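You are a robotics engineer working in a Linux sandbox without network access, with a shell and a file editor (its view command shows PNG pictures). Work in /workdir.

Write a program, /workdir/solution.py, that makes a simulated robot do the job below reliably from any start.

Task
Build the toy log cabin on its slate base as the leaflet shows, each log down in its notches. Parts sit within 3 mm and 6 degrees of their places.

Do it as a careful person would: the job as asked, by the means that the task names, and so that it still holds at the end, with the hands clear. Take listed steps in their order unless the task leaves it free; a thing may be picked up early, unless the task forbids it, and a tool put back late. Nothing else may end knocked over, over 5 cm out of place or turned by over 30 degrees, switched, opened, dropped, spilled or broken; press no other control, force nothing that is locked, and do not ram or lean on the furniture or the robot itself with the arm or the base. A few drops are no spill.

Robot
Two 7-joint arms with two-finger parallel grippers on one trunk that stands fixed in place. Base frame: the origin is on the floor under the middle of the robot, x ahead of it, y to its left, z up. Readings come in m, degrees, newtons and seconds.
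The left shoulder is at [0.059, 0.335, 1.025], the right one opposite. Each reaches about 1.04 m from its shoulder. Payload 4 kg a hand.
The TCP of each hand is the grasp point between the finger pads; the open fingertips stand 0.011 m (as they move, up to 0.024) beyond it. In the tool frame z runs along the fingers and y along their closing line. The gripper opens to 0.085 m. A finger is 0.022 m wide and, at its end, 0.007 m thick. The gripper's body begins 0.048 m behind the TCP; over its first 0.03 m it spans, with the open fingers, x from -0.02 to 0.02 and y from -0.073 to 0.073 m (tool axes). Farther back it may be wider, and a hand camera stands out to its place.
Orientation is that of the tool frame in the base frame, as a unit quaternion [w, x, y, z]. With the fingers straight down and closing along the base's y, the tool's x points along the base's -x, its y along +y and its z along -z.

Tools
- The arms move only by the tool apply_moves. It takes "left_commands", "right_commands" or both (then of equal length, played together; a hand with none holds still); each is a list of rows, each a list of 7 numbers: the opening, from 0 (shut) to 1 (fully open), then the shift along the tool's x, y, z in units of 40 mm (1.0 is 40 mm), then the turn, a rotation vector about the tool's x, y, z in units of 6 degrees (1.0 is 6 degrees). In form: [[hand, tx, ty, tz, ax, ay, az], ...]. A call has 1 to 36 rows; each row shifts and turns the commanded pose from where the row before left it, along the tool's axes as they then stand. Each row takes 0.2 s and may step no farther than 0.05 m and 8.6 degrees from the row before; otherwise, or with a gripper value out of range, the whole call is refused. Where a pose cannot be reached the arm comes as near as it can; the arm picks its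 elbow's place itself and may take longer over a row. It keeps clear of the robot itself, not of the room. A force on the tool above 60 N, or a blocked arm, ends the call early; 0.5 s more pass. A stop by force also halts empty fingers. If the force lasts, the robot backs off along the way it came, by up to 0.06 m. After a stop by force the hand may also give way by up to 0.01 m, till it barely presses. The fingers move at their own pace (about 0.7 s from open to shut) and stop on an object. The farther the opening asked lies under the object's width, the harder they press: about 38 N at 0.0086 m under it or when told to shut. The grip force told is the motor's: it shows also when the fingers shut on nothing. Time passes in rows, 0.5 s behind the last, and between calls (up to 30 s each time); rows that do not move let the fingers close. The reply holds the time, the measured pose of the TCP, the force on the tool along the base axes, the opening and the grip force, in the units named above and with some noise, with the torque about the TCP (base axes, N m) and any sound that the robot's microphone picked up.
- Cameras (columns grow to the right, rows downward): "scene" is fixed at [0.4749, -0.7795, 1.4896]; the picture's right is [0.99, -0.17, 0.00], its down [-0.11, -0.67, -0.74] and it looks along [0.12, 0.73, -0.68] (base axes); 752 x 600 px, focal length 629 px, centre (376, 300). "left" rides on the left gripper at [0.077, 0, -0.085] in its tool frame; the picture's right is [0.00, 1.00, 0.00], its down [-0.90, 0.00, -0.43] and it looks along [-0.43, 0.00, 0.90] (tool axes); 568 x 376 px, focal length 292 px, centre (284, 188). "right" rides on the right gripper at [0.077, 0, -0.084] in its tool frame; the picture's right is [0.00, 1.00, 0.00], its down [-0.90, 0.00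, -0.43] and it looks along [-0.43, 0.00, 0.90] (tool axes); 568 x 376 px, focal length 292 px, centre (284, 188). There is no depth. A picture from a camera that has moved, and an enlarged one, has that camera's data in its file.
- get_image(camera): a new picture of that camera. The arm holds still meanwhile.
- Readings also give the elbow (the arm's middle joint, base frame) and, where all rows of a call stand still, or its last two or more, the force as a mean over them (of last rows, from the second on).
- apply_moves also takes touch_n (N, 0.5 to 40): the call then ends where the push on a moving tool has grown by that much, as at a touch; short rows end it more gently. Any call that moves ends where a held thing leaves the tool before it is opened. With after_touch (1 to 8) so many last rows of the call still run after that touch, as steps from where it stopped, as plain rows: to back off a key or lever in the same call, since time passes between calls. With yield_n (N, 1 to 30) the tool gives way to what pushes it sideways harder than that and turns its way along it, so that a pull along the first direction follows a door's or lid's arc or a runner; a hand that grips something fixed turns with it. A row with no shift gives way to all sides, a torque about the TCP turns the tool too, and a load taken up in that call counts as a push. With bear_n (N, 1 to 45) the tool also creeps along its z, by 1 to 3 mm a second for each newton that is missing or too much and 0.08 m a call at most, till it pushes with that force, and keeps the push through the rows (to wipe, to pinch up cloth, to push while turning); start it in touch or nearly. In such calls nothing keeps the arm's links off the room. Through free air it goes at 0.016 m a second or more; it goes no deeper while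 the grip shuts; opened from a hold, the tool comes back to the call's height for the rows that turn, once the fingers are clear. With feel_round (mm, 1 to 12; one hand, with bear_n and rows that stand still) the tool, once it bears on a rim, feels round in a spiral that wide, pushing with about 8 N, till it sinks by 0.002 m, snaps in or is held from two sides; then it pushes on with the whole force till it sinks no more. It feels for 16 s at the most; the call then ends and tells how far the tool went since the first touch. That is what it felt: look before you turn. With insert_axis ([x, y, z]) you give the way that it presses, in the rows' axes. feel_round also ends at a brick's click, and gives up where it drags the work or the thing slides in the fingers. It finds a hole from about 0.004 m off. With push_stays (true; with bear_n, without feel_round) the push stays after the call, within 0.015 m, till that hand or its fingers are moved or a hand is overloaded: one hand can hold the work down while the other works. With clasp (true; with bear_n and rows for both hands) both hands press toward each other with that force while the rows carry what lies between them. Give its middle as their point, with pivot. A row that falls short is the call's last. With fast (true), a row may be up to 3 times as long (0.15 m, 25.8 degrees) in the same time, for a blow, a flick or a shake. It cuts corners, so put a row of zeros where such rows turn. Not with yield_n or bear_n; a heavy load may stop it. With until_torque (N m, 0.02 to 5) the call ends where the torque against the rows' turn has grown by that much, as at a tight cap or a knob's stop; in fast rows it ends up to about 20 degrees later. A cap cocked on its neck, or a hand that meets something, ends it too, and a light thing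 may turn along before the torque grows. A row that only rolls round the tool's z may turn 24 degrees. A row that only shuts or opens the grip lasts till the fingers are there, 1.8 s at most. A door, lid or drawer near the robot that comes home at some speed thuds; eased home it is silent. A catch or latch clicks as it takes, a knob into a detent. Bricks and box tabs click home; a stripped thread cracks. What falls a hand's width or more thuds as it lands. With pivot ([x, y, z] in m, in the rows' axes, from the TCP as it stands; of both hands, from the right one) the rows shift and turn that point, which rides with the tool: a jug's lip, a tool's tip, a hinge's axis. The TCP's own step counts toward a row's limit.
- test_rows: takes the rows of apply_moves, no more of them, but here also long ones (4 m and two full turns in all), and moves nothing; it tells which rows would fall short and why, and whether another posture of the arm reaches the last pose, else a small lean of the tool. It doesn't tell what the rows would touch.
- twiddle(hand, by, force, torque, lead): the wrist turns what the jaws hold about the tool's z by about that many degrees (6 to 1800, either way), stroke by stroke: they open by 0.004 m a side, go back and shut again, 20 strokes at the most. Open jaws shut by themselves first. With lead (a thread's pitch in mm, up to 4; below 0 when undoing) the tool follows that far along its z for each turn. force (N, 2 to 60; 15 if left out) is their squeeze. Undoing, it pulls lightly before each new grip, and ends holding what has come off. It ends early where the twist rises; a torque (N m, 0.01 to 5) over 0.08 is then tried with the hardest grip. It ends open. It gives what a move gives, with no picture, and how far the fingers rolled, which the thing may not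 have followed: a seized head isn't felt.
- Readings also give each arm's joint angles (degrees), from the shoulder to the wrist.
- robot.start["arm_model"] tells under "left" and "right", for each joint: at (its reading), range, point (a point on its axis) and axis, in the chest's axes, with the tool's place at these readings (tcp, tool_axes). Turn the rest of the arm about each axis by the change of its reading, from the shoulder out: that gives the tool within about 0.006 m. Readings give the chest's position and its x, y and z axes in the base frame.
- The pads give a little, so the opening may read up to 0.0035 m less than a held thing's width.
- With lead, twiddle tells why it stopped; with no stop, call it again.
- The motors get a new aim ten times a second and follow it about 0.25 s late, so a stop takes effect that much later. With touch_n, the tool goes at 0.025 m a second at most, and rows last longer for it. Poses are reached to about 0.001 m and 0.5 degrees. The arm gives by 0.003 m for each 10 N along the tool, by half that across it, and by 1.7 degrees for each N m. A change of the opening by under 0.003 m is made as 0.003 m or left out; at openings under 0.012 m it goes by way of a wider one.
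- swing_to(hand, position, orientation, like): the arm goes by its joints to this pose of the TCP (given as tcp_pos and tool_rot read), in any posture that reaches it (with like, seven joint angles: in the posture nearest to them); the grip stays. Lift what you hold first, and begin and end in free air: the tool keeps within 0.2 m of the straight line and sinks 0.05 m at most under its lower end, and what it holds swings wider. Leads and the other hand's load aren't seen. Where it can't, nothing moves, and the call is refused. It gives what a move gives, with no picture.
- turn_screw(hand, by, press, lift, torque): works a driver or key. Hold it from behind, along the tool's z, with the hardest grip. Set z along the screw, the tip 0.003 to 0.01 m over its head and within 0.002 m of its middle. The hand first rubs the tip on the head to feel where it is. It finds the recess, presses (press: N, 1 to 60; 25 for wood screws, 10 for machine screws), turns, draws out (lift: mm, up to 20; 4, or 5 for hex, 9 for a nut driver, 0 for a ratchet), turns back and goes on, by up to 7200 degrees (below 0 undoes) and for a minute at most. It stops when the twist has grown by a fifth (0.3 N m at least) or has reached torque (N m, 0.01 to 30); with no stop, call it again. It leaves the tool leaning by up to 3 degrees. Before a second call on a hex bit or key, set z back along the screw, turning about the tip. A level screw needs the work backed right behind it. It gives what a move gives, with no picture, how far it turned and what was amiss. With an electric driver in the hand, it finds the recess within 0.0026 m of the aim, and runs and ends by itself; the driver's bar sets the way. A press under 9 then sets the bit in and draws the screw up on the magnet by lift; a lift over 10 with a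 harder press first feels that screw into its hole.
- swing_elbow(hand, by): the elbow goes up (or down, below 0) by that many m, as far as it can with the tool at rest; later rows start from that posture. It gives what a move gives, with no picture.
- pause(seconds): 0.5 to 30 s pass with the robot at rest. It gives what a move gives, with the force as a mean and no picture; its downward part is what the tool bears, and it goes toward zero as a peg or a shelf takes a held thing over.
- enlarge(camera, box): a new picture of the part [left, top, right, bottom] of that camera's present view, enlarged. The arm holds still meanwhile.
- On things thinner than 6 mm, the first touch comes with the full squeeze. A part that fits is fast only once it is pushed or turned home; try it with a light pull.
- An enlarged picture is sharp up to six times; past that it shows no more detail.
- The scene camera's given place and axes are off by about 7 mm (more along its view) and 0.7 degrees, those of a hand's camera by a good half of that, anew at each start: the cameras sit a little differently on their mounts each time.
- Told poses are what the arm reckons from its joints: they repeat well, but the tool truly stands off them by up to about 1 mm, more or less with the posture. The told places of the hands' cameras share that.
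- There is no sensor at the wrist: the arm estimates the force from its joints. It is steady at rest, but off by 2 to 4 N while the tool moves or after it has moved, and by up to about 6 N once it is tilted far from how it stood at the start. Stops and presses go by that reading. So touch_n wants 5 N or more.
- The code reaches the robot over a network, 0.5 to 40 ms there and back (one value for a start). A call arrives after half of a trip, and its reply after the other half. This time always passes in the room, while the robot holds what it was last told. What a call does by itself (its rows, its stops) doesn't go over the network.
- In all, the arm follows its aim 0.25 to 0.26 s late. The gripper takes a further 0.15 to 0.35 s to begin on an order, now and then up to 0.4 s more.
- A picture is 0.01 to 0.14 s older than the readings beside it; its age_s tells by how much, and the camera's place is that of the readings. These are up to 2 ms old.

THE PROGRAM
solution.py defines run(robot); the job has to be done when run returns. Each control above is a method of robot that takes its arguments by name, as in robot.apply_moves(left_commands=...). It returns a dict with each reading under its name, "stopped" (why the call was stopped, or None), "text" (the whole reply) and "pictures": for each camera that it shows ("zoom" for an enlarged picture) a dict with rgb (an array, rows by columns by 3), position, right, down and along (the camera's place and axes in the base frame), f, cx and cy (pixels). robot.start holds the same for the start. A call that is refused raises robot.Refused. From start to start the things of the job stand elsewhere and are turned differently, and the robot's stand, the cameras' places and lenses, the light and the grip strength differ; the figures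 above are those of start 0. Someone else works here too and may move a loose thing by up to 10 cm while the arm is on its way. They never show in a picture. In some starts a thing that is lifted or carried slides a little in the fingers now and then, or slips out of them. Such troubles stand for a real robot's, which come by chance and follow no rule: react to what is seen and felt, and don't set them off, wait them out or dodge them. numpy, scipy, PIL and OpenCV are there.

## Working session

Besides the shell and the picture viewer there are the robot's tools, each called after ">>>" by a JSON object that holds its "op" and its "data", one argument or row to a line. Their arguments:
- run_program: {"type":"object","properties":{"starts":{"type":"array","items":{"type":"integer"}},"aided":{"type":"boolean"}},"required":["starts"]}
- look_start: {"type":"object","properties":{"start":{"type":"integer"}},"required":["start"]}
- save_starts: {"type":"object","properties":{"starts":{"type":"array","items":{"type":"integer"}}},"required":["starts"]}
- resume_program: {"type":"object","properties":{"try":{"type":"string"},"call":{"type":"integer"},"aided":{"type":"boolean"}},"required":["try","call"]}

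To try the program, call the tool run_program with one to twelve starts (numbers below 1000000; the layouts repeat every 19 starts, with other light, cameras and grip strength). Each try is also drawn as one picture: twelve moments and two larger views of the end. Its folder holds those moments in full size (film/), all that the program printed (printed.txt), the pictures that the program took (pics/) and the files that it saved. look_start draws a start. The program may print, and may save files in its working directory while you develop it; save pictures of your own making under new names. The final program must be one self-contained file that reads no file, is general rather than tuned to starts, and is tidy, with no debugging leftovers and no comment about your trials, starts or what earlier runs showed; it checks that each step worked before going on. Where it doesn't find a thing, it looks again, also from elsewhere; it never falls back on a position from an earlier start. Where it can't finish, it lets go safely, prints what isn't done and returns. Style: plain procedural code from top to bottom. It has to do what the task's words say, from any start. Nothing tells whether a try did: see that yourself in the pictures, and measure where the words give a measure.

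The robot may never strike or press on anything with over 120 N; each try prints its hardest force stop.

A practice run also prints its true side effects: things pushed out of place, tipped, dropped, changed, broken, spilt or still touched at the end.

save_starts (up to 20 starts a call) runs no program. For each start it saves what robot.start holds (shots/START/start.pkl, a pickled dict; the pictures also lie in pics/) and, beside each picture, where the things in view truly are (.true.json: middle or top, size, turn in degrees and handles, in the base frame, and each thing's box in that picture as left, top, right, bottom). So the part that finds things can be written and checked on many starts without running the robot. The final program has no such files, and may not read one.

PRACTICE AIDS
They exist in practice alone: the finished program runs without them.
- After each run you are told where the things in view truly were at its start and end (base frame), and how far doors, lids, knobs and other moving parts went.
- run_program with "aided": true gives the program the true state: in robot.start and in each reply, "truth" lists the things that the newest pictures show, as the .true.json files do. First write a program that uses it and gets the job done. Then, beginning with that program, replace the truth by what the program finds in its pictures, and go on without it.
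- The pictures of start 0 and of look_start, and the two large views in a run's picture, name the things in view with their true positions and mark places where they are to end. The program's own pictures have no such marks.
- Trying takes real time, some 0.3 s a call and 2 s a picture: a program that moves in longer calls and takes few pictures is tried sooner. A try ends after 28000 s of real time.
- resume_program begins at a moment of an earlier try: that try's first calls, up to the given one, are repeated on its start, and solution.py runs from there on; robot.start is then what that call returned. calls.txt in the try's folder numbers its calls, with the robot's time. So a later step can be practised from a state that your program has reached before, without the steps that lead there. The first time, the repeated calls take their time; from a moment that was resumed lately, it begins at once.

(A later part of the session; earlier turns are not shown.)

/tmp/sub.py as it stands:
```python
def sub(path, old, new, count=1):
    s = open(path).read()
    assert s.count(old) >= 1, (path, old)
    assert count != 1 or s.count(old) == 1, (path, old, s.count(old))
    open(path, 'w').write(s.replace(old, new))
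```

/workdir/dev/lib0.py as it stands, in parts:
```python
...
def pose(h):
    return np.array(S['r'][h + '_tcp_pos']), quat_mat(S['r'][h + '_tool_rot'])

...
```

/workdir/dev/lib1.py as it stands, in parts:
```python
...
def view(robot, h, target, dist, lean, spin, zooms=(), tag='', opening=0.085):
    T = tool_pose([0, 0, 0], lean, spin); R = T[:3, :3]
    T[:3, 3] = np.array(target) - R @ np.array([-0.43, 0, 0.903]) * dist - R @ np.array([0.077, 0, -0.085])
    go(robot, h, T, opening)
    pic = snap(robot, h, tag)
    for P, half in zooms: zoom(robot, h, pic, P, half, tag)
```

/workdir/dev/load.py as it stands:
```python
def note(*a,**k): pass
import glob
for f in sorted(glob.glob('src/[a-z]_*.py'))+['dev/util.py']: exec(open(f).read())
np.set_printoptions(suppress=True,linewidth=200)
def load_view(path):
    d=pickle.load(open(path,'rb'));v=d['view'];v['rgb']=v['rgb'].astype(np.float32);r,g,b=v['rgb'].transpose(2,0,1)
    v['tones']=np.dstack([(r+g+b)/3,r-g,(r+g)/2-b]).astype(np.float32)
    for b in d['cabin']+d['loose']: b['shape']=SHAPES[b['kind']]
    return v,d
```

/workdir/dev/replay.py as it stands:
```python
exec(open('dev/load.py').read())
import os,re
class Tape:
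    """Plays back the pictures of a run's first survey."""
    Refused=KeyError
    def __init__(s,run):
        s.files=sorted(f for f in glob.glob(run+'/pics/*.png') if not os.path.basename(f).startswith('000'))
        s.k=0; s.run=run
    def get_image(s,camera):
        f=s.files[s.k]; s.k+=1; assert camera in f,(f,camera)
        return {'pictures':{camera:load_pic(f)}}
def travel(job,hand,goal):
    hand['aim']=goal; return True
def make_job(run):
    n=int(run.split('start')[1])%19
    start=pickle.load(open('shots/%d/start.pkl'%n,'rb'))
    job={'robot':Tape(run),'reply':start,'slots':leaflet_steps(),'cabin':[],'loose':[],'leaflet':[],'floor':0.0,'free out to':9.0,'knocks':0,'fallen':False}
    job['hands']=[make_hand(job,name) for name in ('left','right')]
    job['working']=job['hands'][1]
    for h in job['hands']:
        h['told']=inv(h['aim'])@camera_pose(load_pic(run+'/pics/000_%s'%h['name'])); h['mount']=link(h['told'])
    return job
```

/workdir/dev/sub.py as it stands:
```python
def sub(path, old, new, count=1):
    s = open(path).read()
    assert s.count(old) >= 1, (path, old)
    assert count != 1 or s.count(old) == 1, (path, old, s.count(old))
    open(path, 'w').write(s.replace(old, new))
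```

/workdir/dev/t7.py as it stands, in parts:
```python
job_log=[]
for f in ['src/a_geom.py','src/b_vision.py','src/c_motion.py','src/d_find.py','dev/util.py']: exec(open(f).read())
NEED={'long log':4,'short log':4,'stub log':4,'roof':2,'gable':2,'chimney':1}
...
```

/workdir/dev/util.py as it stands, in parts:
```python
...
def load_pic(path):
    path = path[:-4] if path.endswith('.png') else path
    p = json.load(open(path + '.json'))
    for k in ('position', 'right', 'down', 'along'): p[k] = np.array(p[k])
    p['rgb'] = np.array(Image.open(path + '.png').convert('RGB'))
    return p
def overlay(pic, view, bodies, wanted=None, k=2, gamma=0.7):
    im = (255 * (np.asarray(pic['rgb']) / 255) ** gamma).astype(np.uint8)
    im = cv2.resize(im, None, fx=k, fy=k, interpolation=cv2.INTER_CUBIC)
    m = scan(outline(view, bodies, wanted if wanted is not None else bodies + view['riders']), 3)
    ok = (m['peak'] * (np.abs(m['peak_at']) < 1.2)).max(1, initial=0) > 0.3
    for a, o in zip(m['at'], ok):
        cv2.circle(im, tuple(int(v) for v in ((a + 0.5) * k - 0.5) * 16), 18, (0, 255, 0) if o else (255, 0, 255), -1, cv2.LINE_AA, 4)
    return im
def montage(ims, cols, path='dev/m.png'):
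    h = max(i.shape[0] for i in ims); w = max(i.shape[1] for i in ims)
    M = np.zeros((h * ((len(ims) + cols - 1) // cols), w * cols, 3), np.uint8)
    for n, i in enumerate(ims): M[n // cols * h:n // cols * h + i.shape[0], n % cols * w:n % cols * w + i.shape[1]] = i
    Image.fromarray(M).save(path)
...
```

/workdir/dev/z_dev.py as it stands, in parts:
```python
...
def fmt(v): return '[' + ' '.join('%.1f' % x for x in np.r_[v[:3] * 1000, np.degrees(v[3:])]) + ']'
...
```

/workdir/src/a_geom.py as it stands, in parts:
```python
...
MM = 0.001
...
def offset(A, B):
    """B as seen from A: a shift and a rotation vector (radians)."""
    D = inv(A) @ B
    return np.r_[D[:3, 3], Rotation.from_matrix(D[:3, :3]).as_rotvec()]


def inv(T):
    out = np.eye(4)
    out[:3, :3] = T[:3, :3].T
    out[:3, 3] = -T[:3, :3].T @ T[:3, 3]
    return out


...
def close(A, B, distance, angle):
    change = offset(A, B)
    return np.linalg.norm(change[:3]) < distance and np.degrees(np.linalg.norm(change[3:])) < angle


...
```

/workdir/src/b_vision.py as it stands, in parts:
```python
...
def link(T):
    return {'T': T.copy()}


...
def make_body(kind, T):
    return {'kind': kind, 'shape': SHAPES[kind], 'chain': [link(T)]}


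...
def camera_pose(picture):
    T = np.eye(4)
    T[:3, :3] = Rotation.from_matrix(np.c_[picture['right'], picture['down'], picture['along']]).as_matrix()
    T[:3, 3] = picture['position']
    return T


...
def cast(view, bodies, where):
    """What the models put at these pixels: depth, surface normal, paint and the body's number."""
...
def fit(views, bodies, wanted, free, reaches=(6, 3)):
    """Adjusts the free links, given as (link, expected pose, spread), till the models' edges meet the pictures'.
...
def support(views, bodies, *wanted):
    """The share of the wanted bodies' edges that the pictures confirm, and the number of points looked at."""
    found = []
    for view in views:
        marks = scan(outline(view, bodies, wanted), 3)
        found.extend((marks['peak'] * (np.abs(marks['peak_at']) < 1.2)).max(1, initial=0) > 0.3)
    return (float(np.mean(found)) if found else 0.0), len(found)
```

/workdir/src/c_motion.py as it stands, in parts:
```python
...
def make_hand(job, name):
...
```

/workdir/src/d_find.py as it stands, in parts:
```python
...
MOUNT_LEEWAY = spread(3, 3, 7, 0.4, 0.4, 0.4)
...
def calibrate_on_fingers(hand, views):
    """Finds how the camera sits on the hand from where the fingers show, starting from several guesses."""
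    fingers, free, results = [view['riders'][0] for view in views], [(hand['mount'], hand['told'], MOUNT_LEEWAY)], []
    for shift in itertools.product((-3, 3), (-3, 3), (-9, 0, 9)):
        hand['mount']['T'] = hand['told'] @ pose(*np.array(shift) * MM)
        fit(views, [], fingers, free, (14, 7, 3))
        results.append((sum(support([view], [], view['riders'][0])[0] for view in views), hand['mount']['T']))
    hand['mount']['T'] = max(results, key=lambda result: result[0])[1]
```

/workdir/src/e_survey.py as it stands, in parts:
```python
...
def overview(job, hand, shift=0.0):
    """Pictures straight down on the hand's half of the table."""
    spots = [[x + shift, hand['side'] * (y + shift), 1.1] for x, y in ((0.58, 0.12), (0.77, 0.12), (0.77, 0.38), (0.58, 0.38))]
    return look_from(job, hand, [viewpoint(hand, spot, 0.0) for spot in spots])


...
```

```bash
cd /workdir && python3 - <<'E'
exec(open('dev/sub.py').read())
sub('dev/replay.py', """    job['hands']=[make_hand(job,name) for name in ('left','right')]
""", """    job['hands']=pickle.load(open(sorted(glob.glob(run+'/state*.pkl'))[0],'rb'))['hands']
""")
sub('dev/replay.py', """h['told']=inv(h['aim'])@camera_pose(load_pic(run+'/pics/000_%s'%h['name'])); h['mount']=link(h['told'])""", """h['was']=h['mount']['T']; h['mount']=link(h['told']); h['load']=None""")
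E
cat > /tmp/t.py <<'E'
exec(open('dev/replay.py').read())
job=make_job(sys.argv[1]); hand=job['hands'][0]
views=overview(job,hand)[-3:-1]
fingers, free = [view['riders'][0] for view in views], [(hand['mount'], hand['told'], MOUNT_LEEWAY)]
res=[]
for shift in itertools.product((-6,-3,0, 3,6), (-6,-3,0, 3,6), (-9, 0, 9)):
    hand['mount']['T'] = hand['told'] @ pose(*np.array(shift) * MM)
    fit(views, [], fingers, free, (14, 7, 3))
    res.append((sum(support([view], [], view['riders'][0])[0] for view in views)/2,shift,hand['mount']['T']))
res.sort(key=lambda r:-r[0]); last=None
for s,sh,T in res:
    if last is None or not close(last,T,0.0007,1): print('%.2f'%s,sh,fmt(offset(hand['told'],T)), sum(close(T,r[2],0.0007,1) for r in res))
    last=T
    if s<0.4: break
ims=[]
for T in (res[0][2],hand['was']):
    hand['mount']['T']=T; ims.append(overlay({'rgb':views[0]['rgb']},views[0],[],None,3)[650:1128,300:1400])
montage(ims,1)
E
python3 /tmp/t.py runs/024_start48 | head -14
```

```text
0.98 (-6, 0, 0) [-7.53 2.72 -3.43 0.04 -0.74 0.17] 3
0.59 (-6, 6, 0) [-4.84 4.70 1.22 0.18 -0.62 0.18] 2
0.58 (-3, 3, 0) [-4.71 3.65 2.79 -0.04 -0.73 0.10] 1
0.55 (-6, -3, -9) [-5.24 1.71 -10.19 0.08 -0.82 0.17] 2
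0.54 (-3, 6, 9) [-4.06 5.26 5.58 0.07 -0.30 -0.51] 1
0.53 (-6, 0, -9) [-5.29 1.70 -10.16 0.06 -0.82 0.12] 2
0.52 (-6, 0, 9) [-4.87 0.99 7.81 -0.24 -0.47 0.43] 2
0.48 (-6, 3, 9) [-4.75 1.21 7.03 -0.30 -0.39 0.71] 1
0.47 (-3, 3, 9) [-3.71 2.52 9.76 -0.45 0.07 0.52] 1
0.46 (-3, 0, 9) [-3.77 1.51 8.23 -0.47 -0.02 1.50] 1
0.46 (-3, 0, -9) [-2.11 -1.00 -20.99 -0.22 -0.83 -0.57] 1
0.46 (0, 3, 9) [-3.28 5.59 6.94 0.03 -0.20 -0.32] 1
0.46 (-6, -3, 0) [-5.83 -2.61 -1.34 -0.09 -0.65 -0.11] 2
0.45 (-3, 6, 0) [-4.12 6.74 1.67 -0.18 -0.09 -0.14] 1
```

View /workdir/dev/m.png

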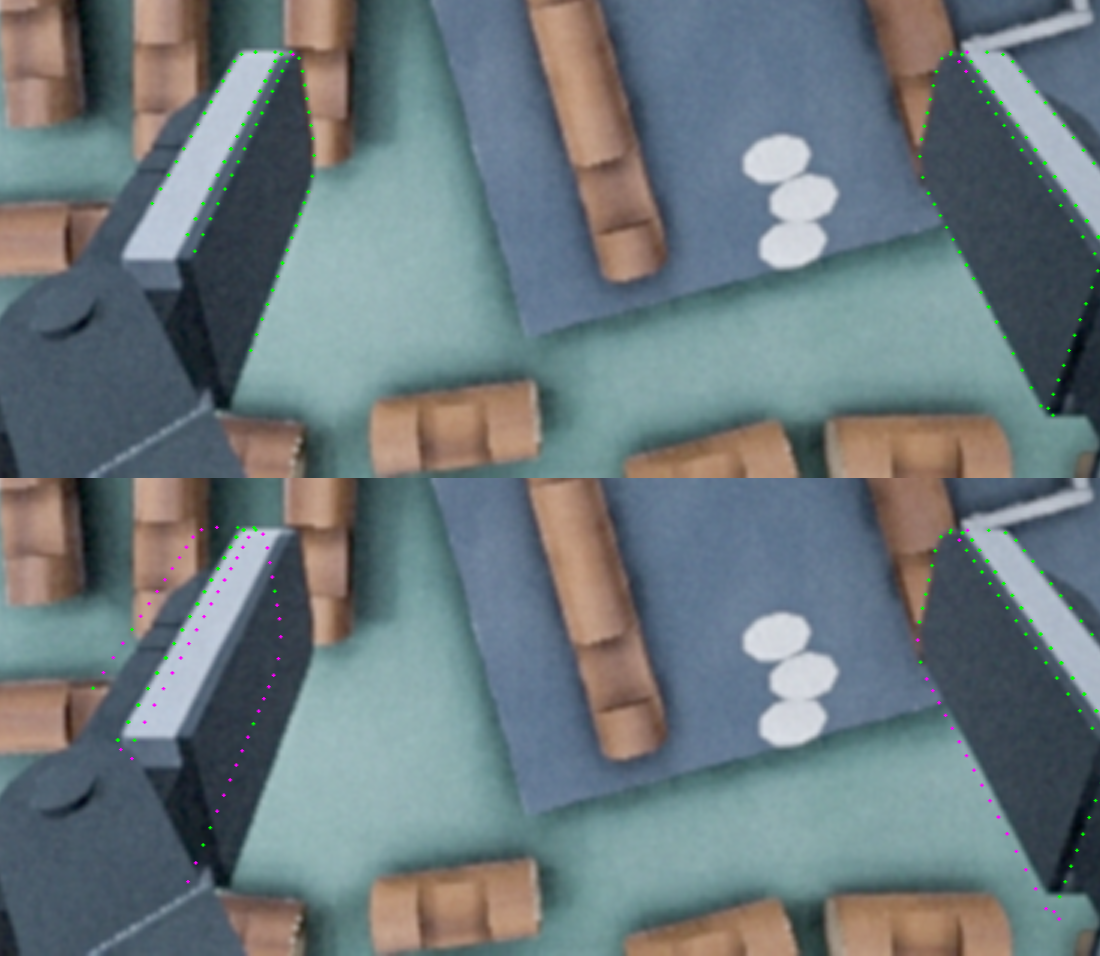

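```bash
cd /workdir && python3 - <<'E'
exec(open('dev/sub.py').read())
sub('src/d_find.py', '''    """Finds how the camera sits on the hand from where the fingers show, starting from several guesses."""
    fingers, free, results = [view['riders'][0] for view in views], [(hand['mount'], hand['told'], MOUNT_LEEWAY)], []
    for shift in itertools.product((-3, 3), (-3, 3), (-9, 0, 9)):
        hand['mount']['T'] = hand['told'] @ pose(*np.array(shift) * MM)
        fit(views, [], fingers, free, (14, 7, 3))
        results.append((sum(support([view], [], view['riders'][0])[0] for view in views), hand['mount']['T']))
''', '''    """Finds how the camera sits on the hand from where the fingers show, starting from ever farther guesses."""
    fingers, free, results = [view['riders'][0] for view in views], [(hand['mount'], hand['told'], MOUNT_LEEWAY)], []
    for steps in sorted(itertools.product(range(-4, 5), range(-4, 5), range(-3, 4)), key=np.linalg.norm)[:400]:
        hand['mount']['T'] = hand['told'] @ pose(*np.multiply(steps, [3, 3, 7]) * MM)
        fit(views, [], fingers, free, (14, 7, 3))
        results.append((support(views, [], *fingers)[0], hand['mount']['T']))
        if results[-1][0] > 0.9:
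            break
    note('fingers', len(results), '%.2f' % max(result[0] for result in results), quiet=True)
''')
E
cat > /tmp/t.py <<'E'
exec(open('dev/replay.py').read())
def note(*a,**k):
    if a[0]=='fingers': print(*a[1:],end=' ')
for run in sys.argv[1:]:
    job=make_job(run); st=pickle.load(open(sorted(glob.glob(run+'/state*.pkl'))[0],'rb')); print(run[-2:],end=' ')
    views=[]
    for hand in job['hands']:
        views+=overview(job,hand); calibrate_on_fingers(hand,views[-3:-1])
    known=st['cabin']+st['loose']
    if '43' in run: known.append(make_body('chimney',pose(0.547,-0.406,0.7403,-8)))
    out={}
    for v in views[4:]:
        r,g,b=np.log(cv2.GaussianBlur(v['rgb'],(0,0),1.0)+8).transpose(2,0,1)
        yy,xx=np.mgrid[2:376:3,2:568:3]; where=np.c_[xx.ravel(),yy.ravel()].astype(float)
        _,_,paint,owner=cast(v,known+v['riders'],where); paint=paint.reshape(xx.shape); owner=owner.reshape(xx.shape)
        h=np.dstack([r-g,g-b,g])[yy,xx]; t=np.median(h[:80][paint[:80]=='table'],0)
        for name in ('stone','slate','gable','log'):
            m=cv2.erode(((paint==name)&((owner>0)|(name!='stone'))).astype(np.uint8),np.ones((3,3)))>0
            out.setdefault(name,[]).append(h[m]-t)
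    for name in out:
        a=np.vstack(out[name]); print(name[:3],' '.join('%.2f..%.2f'%tuple(np.percentile(a[:,k],[10,90])) for k in range(2)),end=' | ')
    print()
E
python3 /tmp/t.py runs/024_*
```

```text
38 1 0.91 1 0.99 sto 0.14..0.23 -0.09..-0.05 | sla -0.04..0.09 -0.23..-0.20 | gab 0.31..0.44 0.11..0.37 | log 0.51..0.66 0.16..0.31 | 
39 4 0.98 1 0.99 sto 0.13..0.18 -0.08..-0.04 | sla -0.00..0.06 -0.21..-0.17 | gab 0.25..0.42 0.06..0.40 | log 0.46..0.59 0.16..0.33 | 
40 1 0.97 1 1.00 sto 0.14..0.22 -0.10..-0.05 | sla -0.02..0.09 -0.23..-0.19 | gab 0.31..0.45 0.11..0.39 | log 0.53..0.66 0.15..0.32 | 
41 1 0.97 1 0.98 sto 0.11..0.17 -0.09..-0.05 | sla -0.03..0.04 -0.22..-0.19 | gab 0.29..0.40 0.10..0.38 | log 0.47..0.60 0.14..0.29 | 
42 5 0.99 1 0.98 sto 0.24..0.28 -0.13..-0.09 | sla 0.07..0.16 -0.27..-0.21 | gab 0.38..0.58 0.10..0.61 | log 0.69..0.85 0.42..1.17 | 
43 1 0.95 1 0.94 sto 0.10..0.15 -0.07..-0.04 | sla -0.03..0.04 -0.19..-0.15 | gab 0.22..0.33 0.06..0.30 | log 0.38..0.52 0.12..0.26 | 
44 1 0.97 1 0.99 sto 0.18..0.24 -0.09..-0.06 | sla 0.05..0.12 -0.23..-0.19 | gab 0.33..0.49 0.09..0.41 | log 0.55..0.67 0.18..0.35 | 
45 1 0.94 1 0.93 sto 0.15..0.19 -0.08..-0.04 | sla 0.01..0.08 -0.21..-0.17 | gab 0.26..0.42 0.07..0.38 | log 0.46..0.61 0.16..0.33 | 
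46 1 0.95 2 0.99 sto 0.15..0.24 -0.10..-0.05 | sla -0.03..0.09 -0.23..-0.20 | gab 0.33..0.46 0.11..0.35 | log 0.54..0.68 0.15..0.32 | 
47 6 0.95 1 0.98 sto 0.12..0.21 -0.08..-0.05 | sla -0.02..0.08 -0.21..-0.17 | gab 0.27..0.41 0.08..0.39 | log 0.45..0.60 0.14..0.32 | 
48 28 0.98 1 0.94 sto 0.14..0.20 -0.10..-0.05 | sla -0.01..0.07 -0.23..-0.19 | gab 0.33..0.44 0.11..0.35 | log 0.51..0.63 0.15..0.29 | 
49 1 0.94 2 0.97 sto 0.13..0.21 -0.11..-0.06 | sla -0.03..0.07 -0.24..-0.20 | gab 0.32..0.45 0.11..0.34 | log 0.53..0.65 0.16..0.31 | 
```

>>> {"op": "save_starts", "data": {
  "starts": [1000,1001,1002,1003,1004,1005,1006,1007,1008,1009,1010,1011,1012,1013,1014,1015,1016,1017,1018,1019]
}}

```text
shots/1000: start.pkl, pics/000_scene.true.json, pics/000_right.true.json, pics/000_left.true.json
shots/1001: start.pkl, pics/000_scene.true.json, pics/000_right.true.json, pics/000_left.true.json
shots/1002: start.pkl, pics/000_scene.true.json, pics/000_right.true.json, pics/000_left.true.json
shots/1003: start.pkl, pics/000_scene.true.json, pics/000_right.true.json, pics/000_left.true.json
shots/1004: start.pkl, pics/000_scene.true.json, pics/000_right.true.json, pics/000_left.true.json
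shots/1005: start.pkl, pics/000_scene.true.json, pics/000_right.true.json, pics/000_left.true.json
shots/1006: start.pkl, pics/000_scene.true.json, pics/000_right.true.json, pics/000_left.true.json
shots/1007: start.pkl, pics/000_scene.true.json, pics/000_right.true.json, pics/000_left.true.json
shots/1008: start.pkl, pics/000_scene.true.json, pics/000_right.true.json, pics/000_left.true.json
shots/1009: start.pkl, pics/000_scene.true.json, pics/000_right.true.json, pics/000_left.true.json
shots/1010: start.pkl, pics/000_scene.true.json, pics/000_right.true.json, pics/000_left.true.json
shots/1011: start.pkl, pics/000_scene.true.json, pics/000_right.true.json, pics/000_left.true.json
shots/1012: start.pkl, pics/000_scene.true.json, pics/000_right.true.json, pics/000_left.true.json
shots/1013: start.pkl, pics/000_scene.true.json, pics/000_right.true.json, pics/000_left.true.json
shots/1014: start.pkl, pics/000_scene.true.json, pics/000_right.true.json, pics/000_left.true.json
shots/1015: start.pkl, pics/000_scene.true.json, pics/000_right.true.json, pics/000_left.true.json
shots/1016: start.pkl, pics/000_scene.true.json, pics/000_right.true.json, pics/000_left.true.json
shots/1017: start.pkl, pics/000_scene.true.json, pics/000_right.true.json, pics/000_left.true.json
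shots/1018: start.pkl, pics/000_scene.true.json, pics/000_right.true.json, pics/000_left.true.json
shots/1019: start.pkl, pics/000_scene.true.json, pics/000_right.true.json, pics/000_left.true.json
```

>>> {"op": "save_starts", "data": {
  "starts": [1020,1021,1022,1023,1024,1025,1026,1027,1028,1029,1030,1031,1032,1033,1034,1035,1036,1037,1038,1039]
}}

```text
shots/1020: start.pkl, pics/000_scene.true.json, pics/000_right.true.json, pics/000_left.true.json
shots/1021: start.pkl, pics/000_scene.true.json, pics/000_right.true.json, pics/000_left.true.json
shots/1022: start.pkl, pics/000_scene.true.json, pics/000_right.true.json, pics/000_left.true.json
shots/1023: start.pkl, pics/000_scene.true.json, pics/000_right.true.json, pics/000_left.true.json
shots/1024: start.pkl, pics/000_scene.true.json, pics/000_right.true.json, pics/000_left.true.json
shots/1025: start.pkl, pics/000_scene.true.json, pics/000_right.true.json, pics/000_left.true.json
shots/1026: start.pkl, pics/000_scene.true.json, pics/000_right.true.json, pics/000_left.true.json
shots/1027: start.pkl, pics/000_scene.true.json, pics/000_right.true.json, pics/000_left.true.json
shots/1028: start.pkl, pics/000_scene.true.json, pics/000_right.true.json, pics/000_left.true.json
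shots/1029: start.pkl, pics/000_scene.true.json, pics/000_right.true.json, pics/000_left.true.json
shots/1030: start.pkl, pics/000_scene.true.json, pics/000_right.true.json, pics/000_left.true.json
shots/1031: start.pkl, pics/000_scene.true.json, pics/000_right.true.json, pics/000_left.true.json
shots/1032: start.pkl, pics/000_scene.true.json, pics/000_right.true.json, pics/000_left.true.json
shots/1033: start.pkl, pics/000_scene.true.json, pics/000_right.true.json, pics/000_left.true.json
shots/1034: start.pkl, pics/000_scene.true.json, pics/000_right.true.json, pics/000_left.true.json
shots/1035: start.pkl, pics/000_scene.true.json, pics/000_right.true.json, pics/000_left.true.json
shots/1036: start.pkl, pics/000_scene.true.json, pics/000_right.true.json, pics/000_left.true.json
shots/1037: start.pkl, pics/000_scene.true.json, pics/000_right.true.json, pics/000_left.true.json
shots/1038: start.pkl, pics/000_scene.true.json, pics/000_right.true.json, pics/000_left.true.json
shots/1039: start.pkl, pics/000_scene.true.json, pics/000_right.true.json, pics/000_left.true.json
```

>>> {"op": "save_starts", "data": {
  "starts": [1040,1041,1042,1043,1044,1045,1046,1047,1048,1049,1050,1051,1052,1053,1054,1055,1056,1057,1058,1059]
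}}

```text
shots/1040: start.pkl, pics/000_scene.true.json, pics/000_right.true.json, pics/000_left.true.json
shots/1041: start.pkl, pics/000_scene.true.json, pics/000_right.true.json, pics/000_left.true.json
shots/1042: start.pkl, pics/000_scene.true.json, pics/000_right.true.json, pics/000_left.true.json
shots/1043: start.pkl, pics/000_scene.true.json, pics/000_right.true.json, pics/000_left.true.json
shots/1044: start.pkl, pics/000_scene.true.json, pics/000_right.true.json, pics/000_left.true.json
shots/1045: start.pkl, pics/000_scene.true.json, pics/000_right.true.json, pics/000_left.true.json
shots/1046: start.pkl, pics/000_scene.true.json, pics/000_right.true.json, pics/000_left.true.json
shots/1047: start.pkl, pics/000_scene.true.json, pics/000_right.true.json, pics/000_left.true.json
shots/1048: start.pkl, pics/000_scene.true.json, pics/000_right.true.json, pics/000_left.true.json
shots/1049: start.pkl, pics/000_scene.true.json, pics/000_right.true.json, pics/000_left.true.json
shots/1050: start.pkl, pics/000_scene.true.json, pics/000_right.true.json, pics/000_left.true.json
shots/1051: start.pkl, pics/000_scene.true.json, pics/000_right.true.json, pics/000_left.true.json
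shots/1052: start.pkl, pics/000_scene.true.json, pics/000_right.true.json, pics/000_left.true.json
shots/1053: start.pkl, pics/000_scene.true.json, pics/000_right.true.json, pics/000_left.true.json
shots/1054: start.pkl, pics/000_scene.true.json, pics/000_right.true.json, pics/000_left.true.json
shots/1055: start.pkl, pics/000_scene.true.json, pics/000_right.true.json, pics/000_left.true.json
shots/1056: start.pkl, pics/000_scene.true.json, pics/000_right.true.json, pics/000_left.true.json
shots/1057: start.pkl, pics/000_scene.true.json, pics/000_right.true.json, pics/000_left.true.json
shots/1058: start.pkl, pics/000_scene.true.json, pics/000_right.true.json, pics/000_left.true.json
shots/1059: start.pkl, pics/000_scene.true.json, pics/000_right.true.json, pics/000_left.true.json
```

```bash
cd /workdir && ls && wc -l src/* && cat src/b_vision.py
```

```text
build.sh
dev
pics
runs
shots
solution.py
src
src_v14
src_v16
src_v21
start0
  214 src/a_geom.py
  208 src/b_vision.py
  214 src/c_motion.py
  239 src/d_find.py
  269 src/e_survey.py
  153 src/f_plan.py
  290 src/g_build.py
 1587 total


# ---------------------------------------------------------------- fitting models to pictures
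#
# A link is one adjustable pose. A body is a shape at the end of a chain of links, and a view is a picture
# taken from the end of such a chain.

def link(T):
    return {'T': T.copy()}


def whole(chain):
    T = np.eye(4)
    for part in chain:
        T = T @ part['T']
    return T


def make_body(kind, T):
    return {'kind': kind, 'shape': SHAPES[kind], 'chain': [link(T)]}


def where_is(body):
    return whole(body['chain'])


def without(bodies, body):
    return [other for other in bodies if other is not body]


def gap(points, bodies, enough=0.03):
    """The least distance from these points to the bodies, up to a limit."""
    least = enough
    for body in bodies:
        local, corners = moved(inv(where_is(body)), points), body['shape']['points']
        near = local[((local > corners.min(0) - least) & (local < corners.max(0) + least)).all(1)]
        if len(near):
            least = min(least, distances(near, body['shape']['solids']).min())
        if least <= 0:
            break
    return least


def camera_pose(picture):
    T = np.eye(4)
    T[:3, :3] = Rotation.from_matrix(np.c_[picture['right'], picture['down'], picture['along']]).as_matrix()
    T[:3, 3] = picture['position']
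    return T


def make_view(picture, chain, riders=()):
    """The tones are brightness, red against green and yellow against blue. Riders are the hand and its load."""
    rgb = cv2.GaussianBlur(np.asarray(picture['rgb'], np.float32), (0, 0), 0.6)
    r, g, b = rgb.transpose(2, 0, 1)
    return {'rgb': rgb, 'tones': np.dstack([(r + g + b) / 3, r - g, (r + g) / 2 - b]).astype(np.float32), 'chain': chain,
            'f': picture['f'], 'centre': np.array([picture['cx'], picture['cy']]) - 0.5,
            'size': np.array(rgb.shape[1::-1]), 'riders': list(riders)}


def pixels(view, seen):
    return view['centre'] + view['f'] * seen[..., :2] / np.maximum(seen[..., 2:], 0.01)


def tones_at(view, where):
    flat = where.reshape(-1, 2).astype(np.float32)
    grid = np.resize(flat, (-(-len(flat) // 1024) * 1024, 2)).reshape(-1, 1024, 2)
    values = cv2.remap(view['tones'], grid, None, cv2.INTER_LINEAR, borderMode=cv2.BORDER_REPLICATE)
    return values.reshape(-1, 3)[:len(flat)].reshape(*where.shape[:-1], 3)


def cast(view, bodies, where):
    """What the models put at these pixels: depth, surface normal, paint and the body's number."""
    rays = np.c_[(where - view['centre']) / view['f'], np.ones(len(where))]
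    depth, normal = np.full(len(rays), 9.0), np.zeros((len(rays), 3))
    paint, owner = np.full(len(rays), 'table', 'U6'), np.full(len(rays), -1)
    to_camera = inv(whole(view['chain']))
    for number, body in enumerate(bodies):
        T = to_camera @ whole(body['chain'])
        eye = inv(T)[:3, 3]
        for piece in body['shape']['solids']:
            corners = pixels(view, moved(T, piece['points']))
            near = np.flatnonzero(((where >= corners.min(0)) & (where <= corners.max(0))).all(1))
            if not len(near):
                continue
            normals = piece['planes'][:, :3] @ T[:3, :3].T
            rate = rays[near] @ normals.T
            reach = -(piece['planes'][:, :3] @ eye + piece['planes'][:, 3]) / np.where(np.abs(rate) < 1e-12, 1e-12, rate)
            enters = np.where(rate < 0, reach, -9.0)
            first = enters.max(1)
            hit = (first <= np.where(rate < 0, 9.0, reach).min(1)) & (first > 0) & (first < depth[near])
            near = near[hit]
            depth[near], normal[near] = first[hit], normals[enters[hit].argmax(1)]
            paint[near], owner[near] = piece['paint'], number
    return depth, normal, paint, owner


def outline(view, bodies, wanted):
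    """The points on the wanted bodies' edges that should show as edges in this view."""
    bodies = bodies + view['riders']
    to_camera = inv(whole(view['chain']))
    rows = [np.zeros((0, 10))]
    for number, body in enumerate(bodies):
        if not any(body is other for other in wanted):
            continue
        T, edges = to_camera @ whole(body['chain']), body['shape']['edges']
        seen = moved(T, edges[:, :3])
        faces = [(edges[:, k:k + 3] @ T[:3, :3].T * seen).sum(1) < 0 for k in (6, 9)]
        sharp = (edges[:, 6:9] * edges[:, 9:12]).sum(1) < 0.75
        at = pixels(view, seen)
        keep = ((faces[0] != faces[1]) | (faces[0] & sharp)) & (seen[:, 2] > 0.03)
        keep &= ((at > 3) & (at < view['size'] - 4)).all(1)
        along = pixels(view, seen + 1e-4 * edges[:, 3:6] @ T[:3, :3].T) - at
        length = np.linalg.norm(along, axis=1)
        keep &= length > 0.25e-4 * view['f'] / np.maximum(seen[:, 2], 1e-3)
        across = np.c_[-along[:, 1], along[:, 0]] / np.maximum(length, 1e-9)[:, None]
        rows.append(np.c_[np.full(len(at), number), edges[:, :3], at, across, seen[:, 2], np.zeros(len(at))][keep])
    rows = np.vstack(rows)
    at, across = rows[:, 4:6], rows[:, 6:8]
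    hits = cast(view, bodies, np.vstack([at, at + 1.3 * across, at - 1.3 * across, at + 4 * across, at - 4 * across]))
    depth, normal, paint, _ = [part.reshape(5, len(at), *part.shape[1:]) for part in hits]
    rows[:, 9] = paint[1] != paint[2]
    differs = (paint[1] != paint[2]) | ((normal[1] * normal[2]).sum(1) < 0.75) | (np.abs(depth[1] - depth[2]) > 5 * MM)
    hidden = (depth[0] < rows[:, 8] - 0.4 * MM) | ((paint == 'blind') & (depth < rows[:, 8])).any(0)
    rows = rows[differs & ~hidden]
    return {'view': view, 'bodies': bodies, 'owner': rows[:, 0].astype(int), 'local': rows[:, 1:4], 'at': rows[:, 4:6],
            'across': rows[:, 6:8], 'coloured': rows[:, 9] > 0}


def scan(marks, reach):
    """Adds how strong an edge the picture has across each mark, every half pixel, and the strongest peaks."""
    steps = np.arange(-reach - 1, reach + 1.01, 0.5)
    across = marks['across'][:, None, None]
    along = across[..., ::-1] * [1, -1]
    where = marks['at'][:, None, None] + steps[None, :, None, None] * across + np.arange(-2, 3)[None, None, :, None] * along
    tones = tones_at(marks['view'], where).mean(2) if len(where) else np.zeros((0, len(steps), 3))
    weights = np.where(marks['coloured'][:, None, None], [0.7, 2.0, 1.4], [1.0, 1.0, 0.7])
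    strength = np.linalg.norm((tones[:, 2:] - tones[:, :-2]) * weights, axis=2)
    left, middle, right = strength[:, :-2], strength[:, 1:-1], strength[:, 2:]
    contrast = middle / (tones[:, 2:-2, 0] + 15)
    peaks = np.where((middle > left) & (middle >= right), contrast, 0.0)
    place = steps[2:-2] + 0.25 * np.clip((right - left) / np.maximum(2 * middle - left - right, 1e-9), -1, 1)
    best = np.argsort(-peaks, axis=1)[:, :5]
    marks.update(steps=steps[2:-2], strength=clearness(contrast), peak_at=np.take_along_axis(place, best, 1),
                 peak=clearness(np.take_along_axis(peaks, best, 1)))
    return marks


def clearness(strength):
    return strength ** 2 / (strength ** 2 + 0.09 ** 2)


def slopes(marks, links):
    """Where the marks now lie along their scan lines, and how that changes with each link."""
    view = marks['view']
    camera = whole(view['chain'])
    world = np.zeros((len(marks['at']), 3))
    numbers = np.unique(marks['owner'])
    for number in numbers:
        mine = marks['owner'] == number
        world[mine] = moved(whole(marks['bodies'][number]['chain']), marks['local'][mine])
    seen = moved(inv(camera), world)
    now = ((pixels(view, seen) - marks['at']) * marks['across']).sum(1)
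    pull = np.c_[marks['across'], -(marks['across'] * seen[:, :2]).sum(1) / seen[:, 2]] * (view['f'] / seen[:, 2:])
    pull = pull @ camera[:3, :3].T
    J = np.zeros((len(world), 6 * len(links)))
    chains = [(view['chain'], np.ones(len(world), bool), -1)]
    chains += [(marks['bodies'][number]['chain'], marks['owner'] == number, 1) for number in numbers]
    for chain, mine, sign in chains:
        for depth, part in enumerate(chain):
            for k in [k for k, other in enumerate(links) if other is part]:
                T = whole(chain[:depth + 1])
                J[mine, 6 * k:6 * k + 3] += sign * pull[mine] @ T[:3, :3]
                J[mine, 6 * k + 3:6 * k + 6] += sign * np.cross(world[mine] - T[:3, 3], pull[mine]) @ T[:3, :3]
    return now, J


def fit(views, bodies, wanted, free, reaches=(6, 3)):
    """Adjusts the free links, given as (link, expected pose, spread), till the models' edges meet the pictures'.

    Returns the spread that is left for each link."""
    links = [item[0] for item in free]
    stiffness = 1 / np.maximum(np.concatenate([item[2] for item in free]), 1e-7) ** 2
    H = np.diag(stiffness)
    for reach in reaches:
        scans = [scan(outline(view, bodies, wanted), reach) for view in views]
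        for width in np.geomspace(reach / 2, 0.7, 6):
            H = np.diag(stiffness)
            g = -stiffness * np.concatenate([offset(expected, part['T']) for part, expected, _ in free])
            for marks in scans:
                now, J = slopes(marks, links)
                miss = marks['peak_at'] - now[:, None]
                share = marks['peak'] ** 2 * np.exp(-0.5 * (miss / width) ** 2)
                share /= share.sum(1, keepdims=True) + 0.15
                H += (J.T * share.sum(1)) @ J / 1.5 ** 2
                g += J.T @ (share * miss).sum(1) / 1.5 ** 2
            step = np.linalg.solve(H, g)
            for k, part in enumerate(links):
                part['T'] = part['T'] @ nudge(step[6 * k:6 * k + 6])
    return np.sqrt(np.diag(np.linalg.inv(H))).reshape(-1, 6)


def support(views, bodies, *wanted):
    """The share of the wanted bodies' edges that the pictures confirm, and the number of points looked at."""
    found = []
    for view in views:
        marks = scan(outline(view, bodies, wanted), 3)
        found.extend((marks['peak'] * (np.abs(marks['peak_at']) < 1.2)).max(1, initial=0) > 0.3)
    return (float(np.mean(found)) if found else 0.0), len(found)
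```

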